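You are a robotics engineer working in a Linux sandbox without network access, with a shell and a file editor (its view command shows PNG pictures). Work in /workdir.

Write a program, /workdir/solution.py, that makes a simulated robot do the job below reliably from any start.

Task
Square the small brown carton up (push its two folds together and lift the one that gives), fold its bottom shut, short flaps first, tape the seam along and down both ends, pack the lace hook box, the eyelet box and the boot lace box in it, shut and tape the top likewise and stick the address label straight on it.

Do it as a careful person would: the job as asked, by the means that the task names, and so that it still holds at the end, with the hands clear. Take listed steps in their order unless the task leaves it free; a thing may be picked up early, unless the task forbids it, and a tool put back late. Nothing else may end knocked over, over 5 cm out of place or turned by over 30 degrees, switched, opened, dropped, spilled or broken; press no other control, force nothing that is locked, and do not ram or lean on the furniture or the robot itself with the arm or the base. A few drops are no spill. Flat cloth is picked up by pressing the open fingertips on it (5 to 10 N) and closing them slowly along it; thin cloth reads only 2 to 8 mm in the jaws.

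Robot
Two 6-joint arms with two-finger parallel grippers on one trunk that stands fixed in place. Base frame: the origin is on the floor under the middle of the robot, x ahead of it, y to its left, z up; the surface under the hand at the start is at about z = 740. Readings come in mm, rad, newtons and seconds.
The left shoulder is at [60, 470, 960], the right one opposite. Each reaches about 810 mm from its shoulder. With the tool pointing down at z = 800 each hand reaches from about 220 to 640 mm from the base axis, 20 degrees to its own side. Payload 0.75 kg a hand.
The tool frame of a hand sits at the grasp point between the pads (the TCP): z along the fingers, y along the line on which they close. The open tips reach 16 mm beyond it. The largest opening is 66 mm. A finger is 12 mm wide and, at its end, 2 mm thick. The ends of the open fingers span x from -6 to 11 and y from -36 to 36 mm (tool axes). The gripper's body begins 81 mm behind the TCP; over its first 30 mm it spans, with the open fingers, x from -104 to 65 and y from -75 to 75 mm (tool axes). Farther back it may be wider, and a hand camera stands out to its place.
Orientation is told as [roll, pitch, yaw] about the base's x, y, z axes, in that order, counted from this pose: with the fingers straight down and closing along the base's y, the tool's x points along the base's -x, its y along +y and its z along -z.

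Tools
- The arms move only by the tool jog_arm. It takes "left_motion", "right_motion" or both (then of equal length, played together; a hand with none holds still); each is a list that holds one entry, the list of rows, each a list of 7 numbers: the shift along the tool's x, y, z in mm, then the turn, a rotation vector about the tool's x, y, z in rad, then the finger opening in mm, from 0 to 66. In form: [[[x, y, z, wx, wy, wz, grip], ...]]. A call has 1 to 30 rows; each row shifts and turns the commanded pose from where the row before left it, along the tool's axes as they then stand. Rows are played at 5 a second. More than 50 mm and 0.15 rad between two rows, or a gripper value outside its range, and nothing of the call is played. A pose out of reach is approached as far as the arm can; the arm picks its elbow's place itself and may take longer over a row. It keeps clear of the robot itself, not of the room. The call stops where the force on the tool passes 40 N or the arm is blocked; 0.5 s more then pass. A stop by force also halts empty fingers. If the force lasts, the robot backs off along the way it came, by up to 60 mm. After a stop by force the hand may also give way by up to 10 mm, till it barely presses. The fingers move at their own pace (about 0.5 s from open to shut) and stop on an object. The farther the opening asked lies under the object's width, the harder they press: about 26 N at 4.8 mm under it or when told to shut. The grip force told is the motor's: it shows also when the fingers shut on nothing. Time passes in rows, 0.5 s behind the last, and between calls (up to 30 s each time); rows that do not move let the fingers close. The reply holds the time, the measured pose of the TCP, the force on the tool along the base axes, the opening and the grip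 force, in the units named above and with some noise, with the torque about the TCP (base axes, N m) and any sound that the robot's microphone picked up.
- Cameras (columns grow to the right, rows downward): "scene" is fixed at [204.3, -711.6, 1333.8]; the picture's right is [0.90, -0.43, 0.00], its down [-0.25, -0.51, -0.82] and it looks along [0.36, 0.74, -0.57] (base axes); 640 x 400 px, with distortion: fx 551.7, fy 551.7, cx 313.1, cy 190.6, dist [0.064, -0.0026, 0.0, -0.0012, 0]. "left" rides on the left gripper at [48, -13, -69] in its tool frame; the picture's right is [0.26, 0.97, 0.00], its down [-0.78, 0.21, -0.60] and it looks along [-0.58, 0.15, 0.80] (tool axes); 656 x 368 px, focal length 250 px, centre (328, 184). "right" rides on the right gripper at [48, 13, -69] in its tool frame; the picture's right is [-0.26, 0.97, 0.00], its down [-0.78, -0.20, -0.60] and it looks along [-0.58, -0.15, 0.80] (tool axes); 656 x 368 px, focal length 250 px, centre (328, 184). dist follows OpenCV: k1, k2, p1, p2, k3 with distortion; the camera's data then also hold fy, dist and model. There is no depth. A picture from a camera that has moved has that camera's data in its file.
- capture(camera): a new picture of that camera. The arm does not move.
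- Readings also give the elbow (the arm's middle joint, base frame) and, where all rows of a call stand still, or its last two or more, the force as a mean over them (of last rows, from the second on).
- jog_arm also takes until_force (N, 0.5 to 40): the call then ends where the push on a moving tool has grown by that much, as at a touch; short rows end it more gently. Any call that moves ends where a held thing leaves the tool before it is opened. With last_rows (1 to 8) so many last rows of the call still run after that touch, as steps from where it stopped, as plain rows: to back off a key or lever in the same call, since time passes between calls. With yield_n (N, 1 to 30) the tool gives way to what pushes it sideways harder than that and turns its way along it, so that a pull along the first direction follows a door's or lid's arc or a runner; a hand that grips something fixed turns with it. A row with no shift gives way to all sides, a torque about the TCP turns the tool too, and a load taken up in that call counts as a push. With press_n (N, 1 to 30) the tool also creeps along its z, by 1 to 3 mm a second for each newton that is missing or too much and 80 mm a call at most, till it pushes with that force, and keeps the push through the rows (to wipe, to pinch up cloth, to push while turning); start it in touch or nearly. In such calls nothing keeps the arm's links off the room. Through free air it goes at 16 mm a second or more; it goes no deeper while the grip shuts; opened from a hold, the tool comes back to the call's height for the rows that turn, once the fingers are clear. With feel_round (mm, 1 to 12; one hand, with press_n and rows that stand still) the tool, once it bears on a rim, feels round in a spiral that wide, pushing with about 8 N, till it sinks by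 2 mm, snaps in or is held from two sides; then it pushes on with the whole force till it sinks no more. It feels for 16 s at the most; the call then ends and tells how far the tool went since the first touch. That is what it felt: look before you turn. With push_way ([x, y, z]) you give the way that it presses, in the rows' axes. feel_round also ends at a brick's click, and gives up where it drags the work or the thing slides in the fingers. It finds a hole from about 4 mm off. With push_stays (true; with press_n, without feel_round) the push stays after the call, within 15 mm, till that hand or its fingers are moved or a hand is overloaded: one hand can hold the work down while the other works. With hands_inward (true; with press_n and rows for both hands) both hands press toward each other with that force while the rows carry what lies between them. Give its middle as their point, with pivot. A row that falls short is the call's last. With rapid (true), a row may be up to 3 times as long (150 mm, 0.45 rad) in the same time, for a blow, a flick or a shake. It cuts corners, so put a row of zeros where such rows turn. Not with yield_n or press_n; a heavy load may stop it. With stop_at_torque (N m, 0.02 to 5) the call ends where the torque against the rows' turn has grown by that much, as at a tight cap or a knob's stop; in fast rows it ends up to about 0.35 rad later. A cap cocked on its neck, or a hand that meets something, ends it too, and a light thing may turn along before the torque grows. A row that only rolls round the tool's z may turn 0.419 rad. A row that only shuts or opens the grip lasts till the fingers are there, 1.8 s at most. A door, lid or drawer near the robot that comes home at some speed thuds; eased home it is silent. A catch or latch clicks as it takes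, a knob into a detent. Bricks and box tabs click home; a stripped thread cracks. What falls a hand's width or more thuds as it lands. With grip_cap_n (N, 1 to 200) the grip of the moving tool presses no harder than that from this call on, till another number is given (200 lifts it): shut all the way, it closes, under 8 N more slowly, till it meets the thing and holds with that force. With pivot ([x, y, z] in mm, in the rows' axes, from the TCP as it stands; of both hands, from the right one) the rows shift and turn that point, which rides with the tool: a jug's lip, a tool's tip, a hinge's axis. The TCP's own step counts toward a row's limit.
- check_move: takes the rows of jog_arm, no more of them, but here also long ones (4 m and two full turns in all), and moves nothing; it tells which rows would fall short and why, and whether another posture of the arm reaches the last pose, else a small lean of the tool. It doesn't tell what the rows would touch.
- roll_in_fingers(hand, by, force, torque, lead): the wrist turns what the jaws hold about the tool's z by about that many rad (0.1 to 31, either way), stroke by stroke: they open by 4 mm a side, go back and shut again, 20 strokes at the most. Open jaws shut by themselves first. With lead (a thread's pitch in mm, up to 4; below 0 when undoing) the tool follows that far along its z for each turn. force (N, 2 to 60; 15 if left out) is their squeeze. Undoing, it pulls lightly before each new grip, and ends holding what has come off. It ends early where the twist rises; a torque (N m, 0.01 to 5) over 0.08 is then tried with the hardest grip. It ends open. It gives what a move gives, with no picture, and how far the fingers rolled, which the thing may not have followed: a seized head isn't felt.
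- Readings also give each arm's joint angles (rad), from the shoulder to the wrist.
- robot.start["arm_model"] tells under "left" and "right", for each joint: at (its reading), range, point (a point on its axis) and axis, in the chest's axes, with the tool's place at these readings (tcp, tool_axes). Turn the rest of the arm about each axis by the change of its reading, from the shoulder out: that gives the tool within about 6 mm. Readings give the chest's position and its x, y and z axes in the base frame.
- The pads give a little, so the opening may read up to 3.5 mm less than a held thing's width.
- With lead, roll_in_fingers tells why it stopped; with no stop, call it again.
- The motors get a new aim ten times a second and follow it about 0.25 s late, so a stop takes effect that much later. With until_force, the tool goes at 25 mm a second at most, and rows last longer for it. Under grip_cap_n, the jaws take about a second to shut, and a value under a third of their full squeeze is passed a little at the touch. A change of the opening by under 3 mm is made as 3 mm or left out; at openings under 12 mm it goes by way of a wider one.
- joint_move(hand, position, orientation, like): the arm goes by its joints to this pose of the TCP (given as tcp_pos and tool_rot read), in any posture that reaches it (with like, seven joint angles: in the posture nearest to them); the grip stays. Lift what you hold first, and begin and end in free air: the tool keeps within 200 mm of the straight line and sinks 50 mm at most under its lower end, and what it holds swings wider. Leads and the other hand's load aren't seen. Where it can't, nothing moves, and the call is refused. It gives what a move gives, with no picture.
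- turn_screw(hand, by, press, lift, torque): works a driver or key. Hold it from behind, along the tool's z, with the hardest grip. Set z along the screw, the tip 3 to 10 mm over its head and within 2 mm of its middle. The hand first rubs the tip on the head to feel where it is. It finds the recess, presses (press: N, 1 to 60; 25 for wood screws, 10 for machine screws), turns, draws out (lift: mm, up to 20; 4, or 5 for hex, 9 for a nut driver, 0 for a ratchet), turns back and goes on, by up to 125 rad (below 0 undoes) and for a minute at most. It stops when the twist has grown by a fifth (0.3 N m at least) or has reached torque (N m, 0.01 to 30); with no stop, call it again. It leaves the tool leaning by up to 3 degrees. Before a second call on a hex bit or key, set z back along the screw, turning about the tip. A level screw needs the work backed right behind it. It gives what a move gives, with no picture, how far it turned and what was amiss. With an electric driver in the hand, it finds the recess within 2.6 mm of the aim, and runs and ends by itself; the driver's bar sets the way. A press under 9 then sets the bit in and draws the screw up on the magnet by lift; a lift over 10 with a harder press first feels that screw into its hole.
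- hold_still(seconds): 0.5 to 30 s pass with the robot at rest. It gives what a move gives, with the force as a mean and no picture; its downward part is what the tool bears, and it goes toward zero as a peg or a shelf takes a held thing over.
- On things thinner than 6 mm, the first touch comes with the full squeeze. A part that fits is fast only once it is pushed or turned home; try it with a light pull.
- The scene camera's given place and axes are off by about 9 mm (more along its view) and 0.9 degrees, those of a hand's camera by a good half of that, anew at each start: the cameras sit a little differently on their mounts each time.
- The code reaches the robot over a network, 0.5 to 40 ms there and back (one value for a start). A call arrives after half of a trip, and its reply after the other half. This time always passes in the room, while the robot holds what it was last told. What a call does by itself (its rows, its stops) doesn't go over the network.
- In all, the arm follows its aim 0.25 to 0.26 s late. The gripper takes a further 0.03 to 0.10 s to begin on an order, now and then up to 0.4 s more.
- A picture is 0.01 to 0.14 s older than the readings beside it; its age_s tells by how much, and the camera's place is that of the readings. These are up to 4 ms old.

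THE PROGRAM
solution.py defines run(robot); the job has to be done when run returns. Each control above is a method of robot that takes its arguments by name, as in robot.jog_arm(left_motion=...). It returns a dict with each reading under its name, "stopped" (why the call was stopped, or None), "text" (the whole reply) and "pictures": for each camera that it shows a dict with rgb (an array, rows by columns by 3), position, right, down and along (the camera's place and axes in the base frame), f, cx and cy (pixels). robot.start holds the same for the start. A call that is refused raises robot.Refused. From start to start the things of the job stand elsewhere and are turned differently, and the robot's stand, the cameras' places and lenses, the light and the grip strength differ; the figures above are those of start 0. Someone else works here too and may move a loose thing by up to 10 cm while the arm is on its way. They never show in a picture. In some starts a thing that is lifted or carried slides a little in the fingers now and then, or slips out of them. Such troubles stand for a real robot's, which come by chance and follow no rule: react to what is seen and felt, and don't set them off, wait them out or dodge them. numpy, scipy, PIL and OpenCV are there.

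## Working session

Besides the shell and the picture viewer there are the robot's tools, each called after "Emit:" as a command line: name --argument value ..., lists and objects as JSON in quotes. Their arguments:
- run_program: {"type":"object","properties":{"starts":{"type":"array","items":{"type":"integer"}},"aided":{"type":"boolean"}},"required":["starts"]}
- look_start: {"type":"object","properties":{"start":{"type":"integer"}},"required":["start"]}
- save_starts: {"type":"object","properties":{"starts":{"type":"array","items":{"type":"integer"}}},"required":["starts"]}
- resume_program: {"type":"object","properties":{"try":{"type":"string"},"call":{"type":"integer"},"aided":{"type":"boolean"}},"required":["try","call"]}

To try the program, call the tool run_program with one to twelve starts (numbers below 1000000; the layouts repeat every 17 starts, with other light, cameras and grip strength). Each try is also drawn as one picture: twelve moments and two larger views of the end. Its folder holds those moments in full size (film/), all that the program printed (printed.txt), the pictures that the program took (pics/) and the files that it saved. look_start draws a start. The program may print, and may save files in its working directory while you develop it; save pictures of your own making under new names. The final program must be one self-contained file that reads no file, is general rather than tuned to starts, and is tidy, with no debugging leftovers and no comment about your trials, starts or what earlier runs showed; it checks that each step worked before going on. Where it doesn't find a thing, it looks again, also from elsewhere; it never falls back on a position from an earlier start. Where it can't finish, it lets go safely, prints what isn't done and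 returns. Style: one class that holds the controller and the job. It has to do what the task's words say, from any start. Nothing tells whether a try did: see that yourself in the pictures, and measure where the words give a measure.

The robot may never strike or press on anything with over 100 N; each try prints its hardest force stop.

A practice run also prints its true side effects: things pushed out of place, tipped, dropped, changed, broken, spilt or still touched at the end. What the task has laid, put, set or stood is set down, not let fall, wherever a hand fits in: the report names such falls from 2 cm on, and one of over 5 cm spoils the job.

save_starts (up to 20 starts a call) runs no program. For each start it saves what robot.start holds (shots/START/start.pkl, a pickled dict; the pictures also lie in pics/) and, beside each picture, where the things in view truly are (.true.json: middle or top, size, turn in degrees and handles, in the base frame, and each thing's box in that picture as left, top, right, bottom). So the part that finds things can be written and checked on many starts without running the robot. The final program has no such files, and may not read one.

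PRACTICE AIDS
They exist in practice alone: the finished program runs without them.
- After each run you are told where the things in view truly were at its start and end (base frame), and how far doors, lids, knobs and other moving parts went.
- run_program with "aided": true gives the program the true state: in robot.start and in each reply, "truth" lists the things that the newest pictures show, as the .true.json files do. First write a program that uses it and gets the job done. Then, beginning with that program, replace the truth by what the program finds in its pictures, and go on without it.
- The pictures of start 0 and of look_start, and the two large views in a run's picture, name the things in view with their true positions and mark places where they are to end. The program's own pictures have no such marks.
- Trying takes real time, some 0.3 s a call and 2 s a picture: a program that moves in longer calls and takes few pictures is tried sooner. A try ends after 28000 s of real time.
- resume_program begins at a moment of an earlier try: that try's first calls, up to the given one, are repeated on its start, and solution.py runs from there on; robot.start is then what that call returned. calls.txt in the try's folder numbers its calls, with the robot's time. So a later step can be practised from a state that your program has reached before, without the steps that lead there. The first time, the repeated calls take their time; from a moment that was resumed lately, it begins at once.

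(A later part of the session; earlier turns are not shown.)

```bash
cd /workdir; ls dev; ls runs | tail -5
```

```text
an1.py
an2.py
an3.py
an4.py
an5.py
an6.py
an7.py
base0.py
base1.py
bx.py
cal.py
cal2.py
ctl.py
e1.py
e10.py
e11.py
e12.py
e13.py
e14.py
e15.py
e16.py
e17.py
e18.py
e19.py
e2.py
e20.py
e21.py
e22.py
e23.py
e24.py
e25.py
e26.py
e27.py
e28.py
e29.py
e3.py
e30.py
e31.py
e32.py
e4.py
e5.py
e6.py
e7.py
e8.py
e9.py
end.sh
fl.py
gun.py
kin.py
kin_inc.py
known.py
last.sh
lay.py
lb.py
ls.sh
mk.sh
og.py
pk.py
reach1.py
reach2.py
reach3.py
sheet.py
sq.py
st.py
t1.py
056_start5
057_start5
058_start5
059_start5
060_start5
```

```bash
cd /workdir; cat dev/kin_inc.py dev/known.py dev/ctl.py
```

```text
import numpy as np
from scipy.spatial.transform import Rotation as Rot
R0=np.diag([-1.,1,-1])
def rx(a): c,s=np.cos(a),np.sin(a); return np.array([[1,0,0],[0,c,-s],[0,s,c]])
def ry(a): c,s=np.cos(a),np.sin(a); return np.array([[c,0,s],[0,1,0],[-s,0,c]])
def rz(a): c,s=np.cos(a),np.sin(a); return np.array([[c,-s,0],[s,c,0],[0,0,1]])
def rpy2R(r): return rz(r[2])@ry(r[1])@rx(r[0])@R0
def R2rpy(R): return Rot.from_matrix(R@R0).as_euler('xyz')
def deg(r,p,y): return rpy2R(np.radians([r,p,y]))
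L1=np.hypot(300,60); A1=np.arctan2(60,300); L2=300.; L3=200.
LO=np.array([-3.054,-1.815,0.035,-3.054,-1.8326,-3.054]); HI=np.array([3.054,1.2217,3.1067,3.054,2.199,3.054])
SG={'right':1,'left':-1}
def shoulder(h): return np.array([60,-470.*SG[h],960])
def q6(q7): return np.array([q7[0],q7[1],q7[3],q7[4],q7[5],q7[6]])
def q7(q): return [float(v) for v in (q[0],q[1],0,q[2],q[3],q[4],q[5])]
def chain(h,q):
    s=SG[h]; S=shoulder(h); A=rz(s*q[0]); E=S+A@ry(q[1]+A1)@[0,0,L1]; F=A@ry(q[1]+q[2]); W=E+F@[0,0,L2]
    G=F@rz(s*q[3]); H=G@ry(q[4]); R=H@rz(s*q[5]); P=W+R[:,2]*L3
    axes=np.array([[0,0,s],A[:,1],A[:,1],s*F[:,2],G[:,1],s*H[:,2]]); pts=np.array([S,S,E,W,W,W])
    return P,R,axes,pts
def fk(h,q): return chain(h,q)[:2]
def jac(h,q):
    P,R,a,p=chain(h,q); return np.vstack([np.cross(a,P-p).T,a.T])
def ik(h,p,R,near=None):
    s=SG[h]; d=np.asarray(p,float)-R[:,2]*L3-shoulder(h); r=np.hypot(d[0],d[1]); D=np.hypot(r,d[2])
    c=(D*D-L1*L1-L2*L2)/(2*L1*L2)
    if abs(c)>1: return None
    e=np.arccos(c); a=np.arctan2(d[1],d[0]); up=np.arctan2(r,d[2])-np.arctan2(L2*np.sin(e),L1+L2*np.cos(e))
    q1=up-A1; q2=e+A1; M=(rz(a)@ry(q1+q2)).T@R
    b=np.arccos(np.clip(M[2,2],-1,1)); u=np.arctan2(M[1,2],M[0,2]); v=np.arctan2(M[2,1],-M[2,0])
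    wrap=lambda x:(x+np.pi)%(2*np.pi)-np.pi
    sols=[np.array([s*a,q1,q2,s*u,b,s*v]),np.array([s*a,q1,q2,wrap(s*u+np.pi),-b,wrap(s*v+np.pi)])]
    sols=[q for q in sols if (q>=LO).all() and (q<=HI).all()]
    if not sols: return None
    near=np.array([0,0,0,0,1,0.]) if near is None else near
    return min(sols,key=lambda q:np.abs(q-near)[3:].sum())
KNOWN={5:{'right':([-1.44,0.01,-0.09,2.92,0.9,-1.24],[-1.41,-0.16,-3.95],[-0.44,0.03,0]),'left':([0.75,0.09,0.01,-3.77,1.1,-3.16],[0.52,3.31,1.61],[0.06,-0.02,0])},
7:{'right':([0.3,-0.31,0.42,0.33,-2.81,2.18],[3.44,6.62,-3.8],[-0.33,0.61,0]),'left':([0.17,0.18,0.23,-1.65,-0.24,-0.53],[-1.06,-2.71,0.36],[-0.5,0.38,0])},
11:{'right':([-0.83,-0.16,0.29,1.5,1.58,-4.21],[-13.72,2.9,11.58],[-0.16,0.33,0]),'left':([0.41,-0.12,0.74,-1.67,-0.9,-1.4],[-1.4,6.99,-2.6],[0,0.8,0])}}
import time,pickle,cv2
np.set_printoptions(precision=1,suppress=True,linewidth=200)
BAND=np.array([.0025,.014,.008,.006,.005,.006]); SAG=np.array([0,.009,-.001,0,.003,0])
def rv(R): return Rot.from_matrix(R).as_rotvec()
def rot(w): return Rot.from_rotvec(w).as_matrix()
def unit(v): v=np.asarray(v,float); return v/np.linalg.norm(v)
def tool(z,y=None,x=None):
    z=unit(z)
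    if y is None: y=np.cross(z,x)
    y=unit(y-np.dot(y,z)*z); return np.c_[np.cross(y,z),y,z]
Z=np.array([0,0,1.]); KP=np.array([280,240,350,55,120,14.])
def slack(h,q,lag):
    P,R,a,p=chain(h,q); S,E,W=p[0],p[2],p[3]; G=np.zeros(6)
    for pt,upto,w in (((S+E)/2,2,8),((E+W)/2,3,9),(W+R[:,2]*90-R[:,0]*15,6,9)): G[:upto]-=np.cross(a,pt-p)[:upto,2]*w/1000
    return (lag*[3.3,9+1.3*abs(G[1]),8,4.4,5,3.4]-G*[0,2.8,1.4,8,2.5,0])/1000
def torque(h,q,F,at):
    J=jac(h,q); return J.T@np.r_[F,np.cross(fk(h,q)[1]@at,F)]/1000
class C:
    def __init__(s,robot,start=None,state=None):
        s.r=robot; s.last=robot.start; s.n=0; s.pics=[]; s.log=[]; s.F={h:np.zeros(3) for h in SG}; s.at={h:np.array([3,0,17.]) for h in SG}; s.weight={h:(0,np.zeros(3)) for h in SG}; s.T={}; s.truth(robot.start)
        if state: s.__dict__.update(pickle.load(open(state,'rb'))); return
        s.off={h:np.radians(KNOWN[start][h][0]) for h in SG}; s.K=KNOWN[start]
        s.cmd={h:s.read(h) for h in SG}; s.goal={h:s.q(h) for h in SG}
        s.lag={h:np.zeros(6) for h in SG}; s.bias={h:np.zeros(6) for h in SG}; s.grip={h:66. for h in SG}
    def save(s,name):
        pickle.dump({k:v for k,v in s.__dict__.items() if k not in('r','last','pics','log')},open(name+'.pkl','wb')); print('SAVED',name,'call',s.n)
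    def truth(s,r):
        for t in r.get('truth',[]): s.T[t['name'].replace('small brown carton ','')]=t
    def call(s,name,**k):
        r=getattr(s.r,name)(**k); s.n+=1; s.truth(r)
        if 'time' in r:
            s.last=r
            if hasattr(s,'cmd'): s.log.append((s.n,name,{k:v for k,v in r.items() if k not in('pictures','truth','text')},dict(s.cmd)))
            ex=[x for x in r['text'].split('\n') if not x.startswith(('left_','right_','chest','time','right joints','left joints','stops so far','Stops so far'))]
            if ex: print('  !!',s.n,[x[:230] for x in ex])
        return r
    def read(s,h): return np.array(s.last[h+'_tcp_pos']),rpy2R(s.last[h+'_tool_rot'])
    def qread(s,h):
        q=q6(s.last[h+'_joint angles']); p,R=fk(h,q); pm,Rm=s.read(h); J=jac(h,q); w=np.r_[[1/.15]*3,[1/.0005]*3]
        return q+np.linalg.lstsq(np.vstack([J*w[:,None],np.eye(6)/.002]),np.r_[np.r_[pm-p,rv(Rm@R.T)]*w,np.zeros(6)],rcond=None)[0]
    def q(s,h): return s.qread(h)+s.off[h]
    def pose(s,h): return fk(h,s.q(h))
    def aim(s,h): return fk(h,s.goal[h])
    def line(s,a,b,n):
        w=rv(b[1]@a[1].T); return [(a[0]+(np.asarray(b[0])-a[0])*i/n,rot(w*i/n)@a[1]) for i in range(1,n+1)]
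    def solve(s,h,poses,q=None):
        q=s.goal[h] if q is None else q; out=[]
        for p,R,*_ in poses:
            n=ik(h,p,R,q)
            if n is None: raise RuntimeError(f'unreachable {h} {p} {R}')
            if np.abs(n-q).max()>0.8: raise RuntimeError(f'jump {h} {p} {q} {n}')
            out.append(n); q=n
        return out
    def playq(s,Q,grip=None,F={},**k):
        G=grip if isinstance(grip,list) else None
        if grip and not G: s.grip.update(grip)
        P={h:[s.cmd[h]] for h in Q}
        for h in Q:
            for i,q in enumerate(Q[h]):
                if h in F: s.F[h]=F[h][i]
                ff=(torque(h,q,s.F[h],s.at[h])+torque(h,q,Z*s.weight[h][0],s.weight[h][1]))/KP
                s.lag[h]=np.clip(s.lag[h]+(q-s.goal[h])/0.004,-1,1); s.goal[h]=q
                P[h].append(fk(h,q-s.off[h]+slack(h,q,s.lag[h])+s.bias[h]+ff))
        rows={h:[] for h in Q}
        for i in range(1,len(next(iter(P.values())))):
            n=int(max(max(np.linalg.norm(P[h][i][0]-P[h][i-1][0])/48,np.linalg.norm(rv(P[h][i][1]@P[h][i-1][1].T))/.145) for h in Q))+1
            for h in Q:
                if G: s.grip[h]=G[i-1]
                for p,R in s.line(P[h][i-1],P[h][i],n):
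                    p0,Ra=s.cmd[h]; rows[h].append([*map(float,Ra.T@(p-p0)),*map(float,rv(Ra.T@R)),float(s.grip[h])]); s.cmd[h]=(p,R)
        for i in range(0,len(rows[h]),30):
            r=s.call('jog_arm',**{h+'_motion':[rows[h][i:i+30]] for h in rows},**k)
            if r['stopped'] or 'out of reach' in r['text']:
                for h in (SG if 'measured one' in r['text'] else rows): s.sync(h)
                if 'until_force' not in k and not s.lenient: raise RuntimeError('STOPPED '+str(r['stopped']))
                break
        return r
    lenient=False
    def sync(s,h):
        s.cmd[h]=s.read(h); s.goal[h]=s.q(h); s.lag[h]=np.zeros(6); s.bias[h]=np.zeros(6); s.F[h]=np.zeros(3)
    def play(s,P,**k): return s.playq({h:s.solve(h,P[h]) for h in P},F={h:[np.asarray(x[2],float) for x in P[h]] for h in P if len(P[h][0])>2},**k)
    def move(s,step=25,turn=0.12,grip=None,least=1,**T):
        n=int(max(max(np.linalg.norm(np.asarray(p)-s.aim(h)[0])/step,np.linalg.norm(rv(R@s.aim(h)[1].T))/turn) for h,(p,R,*_) in T.items()))+least
        return s.play({h:[(*x,s.F[h]+((T[h][2] if len(T[h])>2 else 0)-s.F[h])*(i+1)/n) for i,x in enumerate(s.line(s.aim(h),T[h],n))] for h in T},grip=grip)
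    def swing(s,grip=None,near=None,**T):
        q={h:ik(h,*T[h],s.goal[h] if near is None else near) for h in T}
        for h in q:
            if q[h] is None: raise RuntimeError(f'unreachable {h} {T[h]}')
        return s.swingq(grip,**q)
    def swingq(s,grip=None,**q):
        W={}
        for h in q:
            a,b=s.goal[h],q[h]; W[h]=[a,b]
            if a[4]*b[4]<0:
                t0,t1=np.clip(sorted([(.3-a[4])/(b[4]-a[4]),(-.3-a[4])/(b[4]-a[4])]),0,1); f=t0/(t0+1-t1+1e-9); m=[a+(b-a)*t0,a+(b-a)*t1]
                for x in m: x[[0,1,2,3,5]]=(a+(b-a)*f)[[0,1,2,3,5]]
                W[h]=[a,*m,b]
        L={h:np.r_[0,np.cumsum(np.abs(np.diff(W[h],axis=0)/[.07,.07,.07,.12,.12,.14]).max(1))] for h in q}
        n=int(max(l[-1] for l in L.values()))+1
        return s.playq({h:[np.array([np.interp(L[h][-1]*i/n,L[h],np.array(W[h])[:,j]) for j in range(6)]) for i in range(1,n+1)] for h in q},grip=grip)
    def jump(s,h,p,R,near=None):
        q=ik(h,p,R,near)
        if q is None: raise RuntimeError(f'unreachable {h} {p} {R}')
        s.lag[h]=np.clip((q-s.goal[h])/0.004,-1,1); s.goal[h]=q; s.bias[h]=np.zeros(6); qc=q-s.off[h]+slack(h,q,s.lag[h]); s.cmd[h]=fk(h,qc)
        return s.call('joint_move',hand=h,position=[float(v) for v in s.cmd[h][0]],orientation=[float(v) for v in R2rpy(s.cmd[h][1])],like=q7(qc))
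    def anchor(s):
        for h in SG: p,R=s.aim(h); s.jump(h,p+Z*10,R,s.goal[h])
    def fingers(s,rows=4,k={},**g): return s.playq({h:[s.goal[h]]*rows for h in g},grip=g,**k)
    def settle(s,*hs,n=2,tol=1.5):
        for _ in range(n):
            todo=[h for h in hs if np.linalg.norm(s.pose(h)[0]-s.aim(h)[0])>tol or np.linalg.norm(rv(s.pose(h)[1]@s.aim(h)[1].T))>0.015]
            if not todo: break
            for h in todo:
                e=s.goal[h]-s.q(h); big=np.abs(e)>0.0015; s.bias[h]=s.bias[h]+e*big*0.8; s.lag[h]=np.where(big&(e*s.lag[h]<0.9*np.abs(e)),s.lag[h]+(np.sign(e)-s.lag[h])*0.7,s.lag[h])
            s.playq({h:[s.goal[h]] for h in todo})
    def err(s,h,tag=''):
        p,R=s.pose(h); a,A=s.aim(h)
        print(f'{tag} n{s.n} t{s.last["time"]} {h[0]} at',p,'e',p-a,np.degrees(rv(R@A.T)),'dq',np.round((s.q(h)-s.goal[h])*1000).astype(int),'F',np.array(s.last[h+'_force']),'w',s.last[h+'_width'])
    def cap(s,*cams):
        for c in cams:
            r=s.call('capture',camera=c); pic=r['pictures'][c]
            if c in SG:
                p,R=s.read(c); off,dc,dr=s.K[c]; cc=R.T@(pic['position']-p); Rc=R.T@np.c_[pic['right'],pic['down'],pic['along']]; p,R=s.pose(c)
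                cam=(p+R@(cc+dc),R@rot(np.radians(dr))@Rc,pic['f'])
            else: cam=(pic['position'],np.c_[pic['right'],pic['down'],pic['along']],pic['f'])
            s.pics.append(dict(n=s.n,name=c,rgb=pic['rgb'],cam=cam,pose={h:s.pose(h) for h in SG},T=dict(s.T)))
    def angles(s):
        print('    W',s.T.get('left wall',{}).get('now'),{k.replace(' flap','').replace(' bottom','B').replace(' top','T'):round(v['now']) for k,v in s.T.items() if 'flap' in k and abs(v['now'])>1},*(s.T['small brown carton'][k] for k in ('centre','yaw','tilt')))
    def dump(s): pickle.dump(s.pics,open('pics.pkl','wb')); pickle.dump(s.log,open('log.pkl','wb'))
def run(robot):
    box=[]
    try: job(robot,box)
    except RuntimeError as e: print('ERR',e)
    finally:
        if box: box[0].dump()
```

```bash
cd /workdir; for f in sq bx st gun fl pk lb; do echo "#### $f"; cat dev/$f.py; done
```

```text
#### sq
class Flat:
    def __init__(f,s):
        c=s.T['small brown carton']; a=np.radians(c['yaw']); f.u=np.array([np.cos(a),np.sin(a),0]); f.v=np.cross(Z,f.u); f.o=np.array([*c['centre'][:2],740.])
    def P(f,uu,z,vv=0): return f.o+f.u*uu+f.v*vv+Z*z
    def L(f,uu,z,t=np.radians(44)): R=tool(f.u*np.sin(t)-Z*np.cos(t),x=-f.v); return f.P(uu,z)-R@[0,2.5,16],R
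    def R(f,uu,z,t=np.radians(25),W=40): R=tool(-f.u*np.sin(t)-Z*np.cos(t),x=-f.v); return f.P(uu,z)-R@[0,-W/2,16],R
#### bx
def squeeze(h,S,n,l,tau,depth,W=50):
    # S: point on the squeeze axis in the middle; n outward normal; l fingertip line (= tool y); tau lean about l
    z=-n*np.cos(tau)+np.cross(l,n)*np.sin(tau); R=tool(z,y=l)
    tip=np.array([2.5,0,16]); reach=8.5*abs(R[:,0]@n)
    return S+n*(depth+reach)-R@tip,R
def show(s,*names):
    for k in names or s.T:
        t=s.T[k]; print('   ',k,{a:b for a,b in t.items() if a in('centre','yaw','tilt','now','pivot','axis','top','size')})
#### st
def standpath(f,c,az):
    u0,v0=f.u,f.v; u1=-np.array([np.cos(az),np.sin(az),0]); v1=np.cross(Z,u1); dy=np.arctan2(np.cross(u0,u1)[2],u0@u1)
    def hold(H,yaw,el,back=38):
        u=rz(yaw)@u0; v=rz(yaw)@v0; z=v*np.cos(el)-Z*np.sin(el); R=tool(z,x=u); return H-z*back-R[:,0]*2.5,R
    H0=f.P(0,145,-50); e0=np.radians(12); e1=np.radians(90); H1=f.P(0,235,-10); H2=np.array([*c,740.])+v1*72+Z*171
    A=[hold(H0+(H1-H0)*np.array([t,t,np.sin(min(1,t*1.6)*np.pi/2)]),0,e0+(e1-e0)*t) for t in np.linspace(0,1,20)[1:]]
    return hold(H0,0,e0,100),hold(H0,0,e0),A,hold(H2+Z*30,dy,e1),hold(H2,dy,e1)
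def standup(s,c,az):
    f=Flat(s); pre,at,A,B,E=standpath(f,c,np.radians(az))
    s.swing(right=(pre[0]+Z*110,tool(f.v-Z,x=f.u)),grip=dict(right=40)); s.move(right=pre); s.move(right=at); s.settle('right'); s.fingers(right=0)
    s.play({'right':A}); s.cap('scene'); s.angles(); s.move(right=B,step=15,turn=.08); s.settle('right'); s.move(right=E,step=8); s.err('right')
    s.fingers(right=40); s.move(right=(E[0]+Z*90,E[1])); s.cap('scene'); s.angles()
class Up:
    # upright box from the truth; u left->right wall, v front->back wall
    def __init__(b,s,flip=False):
        t=s.T['small brown carton']; a=np.radians(t['yaw']); b.u=np.array([np.cos(a),np.sin(a),0]); b.v=np.cross(Z,b.u)*(-1 if flip else 1)
        W=np.radians(s.T['left wall']['now']); b.w=b.u*np.cos(W)+b.v*np.sin(W)
        b.c=np.array(t['centre'])+b.v*1.75+b.w*70+Z*50
    def P(b,uu,vv,z=0): return b.c+b.u*uu+b.w*vv+Z*z
def foldpath(H,n,xside,a0,a1,r=56):
    # H hinge point, n inward; the outer fingertip's pad corner rides on the flap's outer face
    P=[];G=[]
    for a in np.radians(np.linspace(a0,a1,int(abs(a1-a0)/6)+2)):
        R=tool(-Z,x=xside); W=np.interp(np.degrees(a),[0,25,45,70],[3,5,10,26])
        d=n*np.sin(a)+Z*np.cos(a); o=-n*np.cos(a)+Z*np.sin(a)
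        P.append((H+d*r+o*3.5+n*W/2-R@[2.5,0,16],R)); G.append(W)
    return P,G
def pusher(H,n,a,r,el,gap=0,up=1):
    # open fingertips (line along the hinge) on the outer face of a flap turned by a; n inward; el tool's angle below level
    a=np.radians(a); el=np.radians(el); d=n*np.sin(a)+Z*np.cos(a); o=-n*np.cos(a)+Z*np.sin(a)
    R=tool(n*np.cos(el)-Z*np.sin(el),x=up*(n*np.sin(el)+Z*np.cos(el))); k=R[:,0]@o
    return H+d*r+o*(3.5+gap)-R@[-2 if k>0 else 8,0,17],R
def reyaw(s,c,az,flip=False):
    b=Up(s,flip); u1=-np.array([np.cos(np.radians(az)),np.sin(np.radians(az)),0]); v1=np.cross(Z,u1)*(-1 if flip else 1)
    R=tool(-Z,x=b.u); p=b.P(0,72,40)-R[:,0]*2.5; R1=tool(-Z,x=u1); p1=np.array([*c,b.c[2]+40])+v1*72-R1[:,0]*2.5
    s.swing(right=(p+Z*80,R),grip=dict(right=30)); s.move(right=(p,R)); s.settle('right'); s.fingers(right=0)
    s.move(right=(p+Z*25,R),step=10); s.move(right=(p1+Z*25,R1),step=15,turn=.08); s.settle('right'); s.move(right=(p1,R1),step=8)
    s.fingers(right=30); s.move(right=(p1+Z*80,R1)); s.cap('scene'); s.angles()
def twotips(b,uu,vv,z,el,yaw):
    d=rz(np.radians(yaw))@b.v; el=np.radians(el); R=tool(d*np.cos(el)-Z*np.sin(el),x=-d*np.sin(el)-Z*np.cos(el))
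    return b.P(uu,vv,z)-R@[8,0,17],R
#### gun
def gunframe(s):
    g=s.T['red tape gun']; return np.array(g['centre'],float),rz(np.radians(g['yaw']))
TT=np.radians(55); GR=tool([np.sin(TT),0,-np.cos(TT)],y=[0,1,0]); GP=np.array([-71,-17.5,-3.])
ROLLER=np.array([141.5,-50.5,0.])
def gunpose(c,G): return c+G@GP,G@GR
def atroller(p,G): return gunpose(np.asarray(p)-G@ROLLER,G)
def att(m,phi):
    # m: horizontal travel direction; phi: nose-down angle (deg)
    m=unit(m); f=np.radians(phi); gx=-m*np.cos(f)-Z*np.sin(f); gy=-m*np.sin(f)+Z*np.cos(f); return np.c_[gx,gy,np.cross(gx,gy)]
def gt(s): g=s.T['red tape gun']; print('    gun',g['centre'],g['yaw'],g['tilt'],g['size'],g.get('handles'))
def lookat(s,h,at,frm,x=(0,0,-1),up=0.25):
    z=unit(np.subtract(at,frm)); R=tool(z,x=x)@ry(0.63-up)
    for back in range(0,400,10):
        p=np.array(frm)-back*z-R@[48,13*SG[h],-69]; q=ik(h,p,R,s.goal[h])
        if q is not None and q[2]>0.6: break
    s.swing(**{h:(p,R)})
def pickgun(s):
    for i in range(3):
        c,G=gunframe(s); p,R=gunpose(c,G); s.swing(right=(p+[-30,0,70],R),grip=dict(right=54),near=np.array([0,0,0,0,-1,0])); s.cap('right')
        if np.linalg.norm(gunframe(s)[0]-c)<3: break
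    s.move(right=(p-G[:,0]*18+Z*10,R)); s.settle('right'); s.move(right=(p,R),step=10); s.settle('right'); s.err('right'); s.cap('right'); gt(s)
    s.fingers(right=0); s.err('right'); print(s.last['right_grasp_force'])
    s.move(right=(p+Z*100,R),step=15); s.err('right'); s.cap('right','scene'); gt(s)
from scipy.optimize import least_squares
def gtrue(s,G0=None):
    g=s.T['red tape gun']; c=np.array(g['centre'],float); d=np.array(g['handles'][0])-c; G0=s.pose('right')[1]@GR.T if G0 is None else G0
    def f(w):
        G=rot(w)@G0; y=np.radians(g['yaw'])
        return np.r_[(G@[-93.4,-17.5,0]-d)/.5,(np.degrees(np.arccos(G[2,2]))-g['tilt'])/.3,(G[1,0]*np.cos(y)-G[0,0]*np.sin(y))/(.005*np.hypot(G[0,0],G[1,0])+1e-3)]
    return c,rot(least_squares(f,np.zeros(3)).x)@G0
def regrasp(s):
    global GR,GP
    c,G=gtrue(s); p,R=s.pose('right'); old=GR; GR=G.T@R; GP=G.T@(p-c); s.inhand=(GR,GP); print('in hand',GP,np.degrees(rv(GR@old.T)))
def loadgrasp(s):
    global GR,GP
    GR,GP=s.inhand
def putgun(s,c,G):
    p,R=gunpose(c,G); q=ik('right',p+Z*170,R,np.array([0,0,0,0,-1,0])); s.swingq(right=q)
    s.move(right=(p+Z*15,R)); s.settle('right'); s.move(right=(p,R),step=5); s.fingers(right=54); s.move(right=(p-G[:,0]*18+Z*10,R),step=10); s.move(right=(p+[-30,0,110],R)); s.cap('right'); gt(s)
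#### fl
def flipposes(piv,az0,c1,az1,f,lift,gap=0,N=18,D=35,sg=1):
    az=az0+(az1-az0)*f-np.radians(12)*np.sin(f*np.pi); u=-np.array([np.cos(az),np.sin(az),0]); v=np.cross(Z,u); T=rot(v*sg*np.pi*f); up=T@Z
    h=max(-(T@(u*a+Z*z))[2] for a in(-103.5,103.5) for z in(-71-D,103.5-D)); c=np.r_[piv[:2]+(np.array(c1)-piv[:2])*f,740+h+lift]
    tau=np.radians(np.interp(f,[0,.5,1],[10,0,-10])); R=tool(-v*np.cos(tau)-up*np.sin(tau),x=sg*up); k=R[:,0]@v
    el=np.radians(10); L=tool(v*np.cos(el)-Z*np.sin(el),x=-Z)
    return dict(right=(c+v*(73.5+gap)-R@[3,0,17]+v*5*abs(k),R,-v*N),left=(c-v*(73.5+gap)-L@[3,0,17]-v*.8,L,v*N))
def flip(s,c1,az1,N=18):
    b=Up(s); piv=b.P(0,0,-65); az0=np.arctan2(-b.u[1],-b.u[0]); az1=np.radians(az1)
    def both(f,lift,gap=0,N=N): return flipposes(piv,az0,c1,az1,f,lift,gap,N)
    def look(t):
        s.cap('scene'); print(t,s.n,np.array(s.last['left_force']),np.array(s.last['right_force']),*(s.pose(h)[0]-s.aim(h)[0] for h in ('left','right'))); s.angles()
    T=both(0,0,25,0); s.swing(right=(T['right'][0]+Z*130,T['right'][1]),grip=dict(left=0,right=56),near=np.array([0,0,0,0,1,0])); s.swingq(left=ik('left',T['left'][0]+Z*90,T['left'][1],np.array([0,0,0,0,-1,0])))
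    s.move(**T); s.settle('left','right')
    s.move(**both(0,0,1,0),step=8); s.move(**both(0,0),least=4); look('squeeze'); s.move(**both(0,22),step=5); look('lift')
    for f0,f1 in ((0,.12),(.12,.25),(.25,.5),(.5,.75),(.75,1)):
        T=[both(f,22) for f in np.linspace(f0,f1,int((f1-f0)*40)+2)[1:]]; s.play({h:[t[h] for t in T] for h in SG}); look(f1)
    s.move(**both(1,-1),step=4); look('down'); s.move(**both(1,-1,0,0),least=3); T=both(1,0,30,0); s.move(**T,step=10); s.move(**{h:(p+Z*150,R) for h,(p,R,F) in T.items()}); look('free')
#### pk
def upright(s):
    b=Up(s,True); b.c=b.c; return b
def heading(d,th):
    th=np.radians(th); return tool(d*np.sin(th)-Z*np.cos(th),x=-d*np.cos(th)-Z*np.sin(th))
def good(s,name):
    t=s.T[name]; a=np.radians(t['yaw']+90); d=np.array([np.cos(a),np.sin(a),0]); d*=np.sign(d[0]); return np.array(t['centre'],float),d,sorted(t['size'])
def pick(s,h,name,th,off):
    c,d,(H,W,L)=good(s,name); R=heading(d,th); p=c+d*off+Z*(H/2+4)
    s.swing(**{h:(np.r_[p[:2],980 if h=='right' else 900],R)},grip={h:66}); s.move(**{h:(p+Z*90,R)}); s.cap(h); c,d,_=good(s,name); R=heading(d,th); p=c+d*off+Z*(H/2+4)
    s.move(**{h:(p+Z*25,R)}); s.settle(h); s.move(**{h:(p,R)},step=8); s.settle(h); s.fingers(**{h:0}); s.err(h,name); F0=s.last[h+'_force'][2]
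    p,R=s.pose(h); G=np.c_[d,np.cross(Z,d),Z]; held=(G.T@(p-c),G.T@R)
    s.move(**{h:(p+Z*70,R)},step=15); s.err(h); s.cap(h); print(s.T[name]['centre'],s.T[name]['tilt']); return held
def carry(held,c,d,psi=0):
    G=rot(d*np.radians(psi))@np.c_[d,np.cross(Z,d),Z]; return np.asarray(c)+G@held[0],G@held[1]
def relay(s,name,xy,az):
    held=pick(s,'left',name,20,0); H=min(s.T[name]['size']); d=rz(np.radians(az))[:,0]; p,R=carry(held,[*xy,740+H/2],d)
    s.move(left=(p+Z*80,R)); s.move(left=(p+Z*10,R)); s.settle('left'); s.move(left=(p,R),step=4); s.fingers(left=66); s.move(left=(p+Z*120,R)); s.swing(left=(np.array([330,200,950.]),R)); s.cap('scene')
def pack(s,name,th,off,uu,vv,z,psi):
    held=pick(s,'right',name,th,off); b=upright(s); H,W,L=sorted(s.T[name]['size']); d=b.v*np.sign(b.v[1]); e=np.cross(Z,d); c=b.c*[1,1,0]; B=np.c_[d,e,Z]
    def at(uu,vv,z,psi): return carry(held,c+e*uu+d*vv+Z*(z+H/2),d,psi)
    def look(t): s.cap('right'); s.err('right',t); print('   good',B.T@(np.array(s.T[name]['centre'])-c),s.T[name]['tilt'],'box',B.T@(upright(s).c-b.c))
    p,R=s.aim('right'); s.move(right=(np.r_[p[0],min(p[1],-10),975],R)); s.move(right=at(uu/3,0,935,0)); s.settle('right'); s.move(right=at(uu/3,vv/2,870,0),step=15); s.move(right=at(uu,vv,max(z+10,810),psi),step=10); s.settle('right'); look('high')
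    for dz in (12,4): s.move(right=at(uu,vv,z+dz,psi),step=5); look(dz)
    s.fingers(right=W+10); look('open'); s.move(right=at(uu,vv,810,psi),step=10); s.move(right=at(uu/3,vv/2,870,0),step=15); s.move(right=at(0,0,960,0)); look('out')
#### lb
def label(s):
    t=s.T['address label']; a=np.radians(t['yaw']+90); d=np.array([np.cos(a),np.sin(a),0]); return np.array(t['centre'],float),d*np.sign(d[0])
def labelpose(c,d,diag,tilt,back=0,roll=1,inset=17,side=22):
    e=np.cross(Z,d); g=rz(np.radians(diag))@d; t=np.radians(tilt); R=tool(g*np.cos(t)-Z*np.sin(t),y=roll*Z)
    return c+d*(-57+inset)-e*side-R@[3,0,17]-R[:,2]*back,R
```

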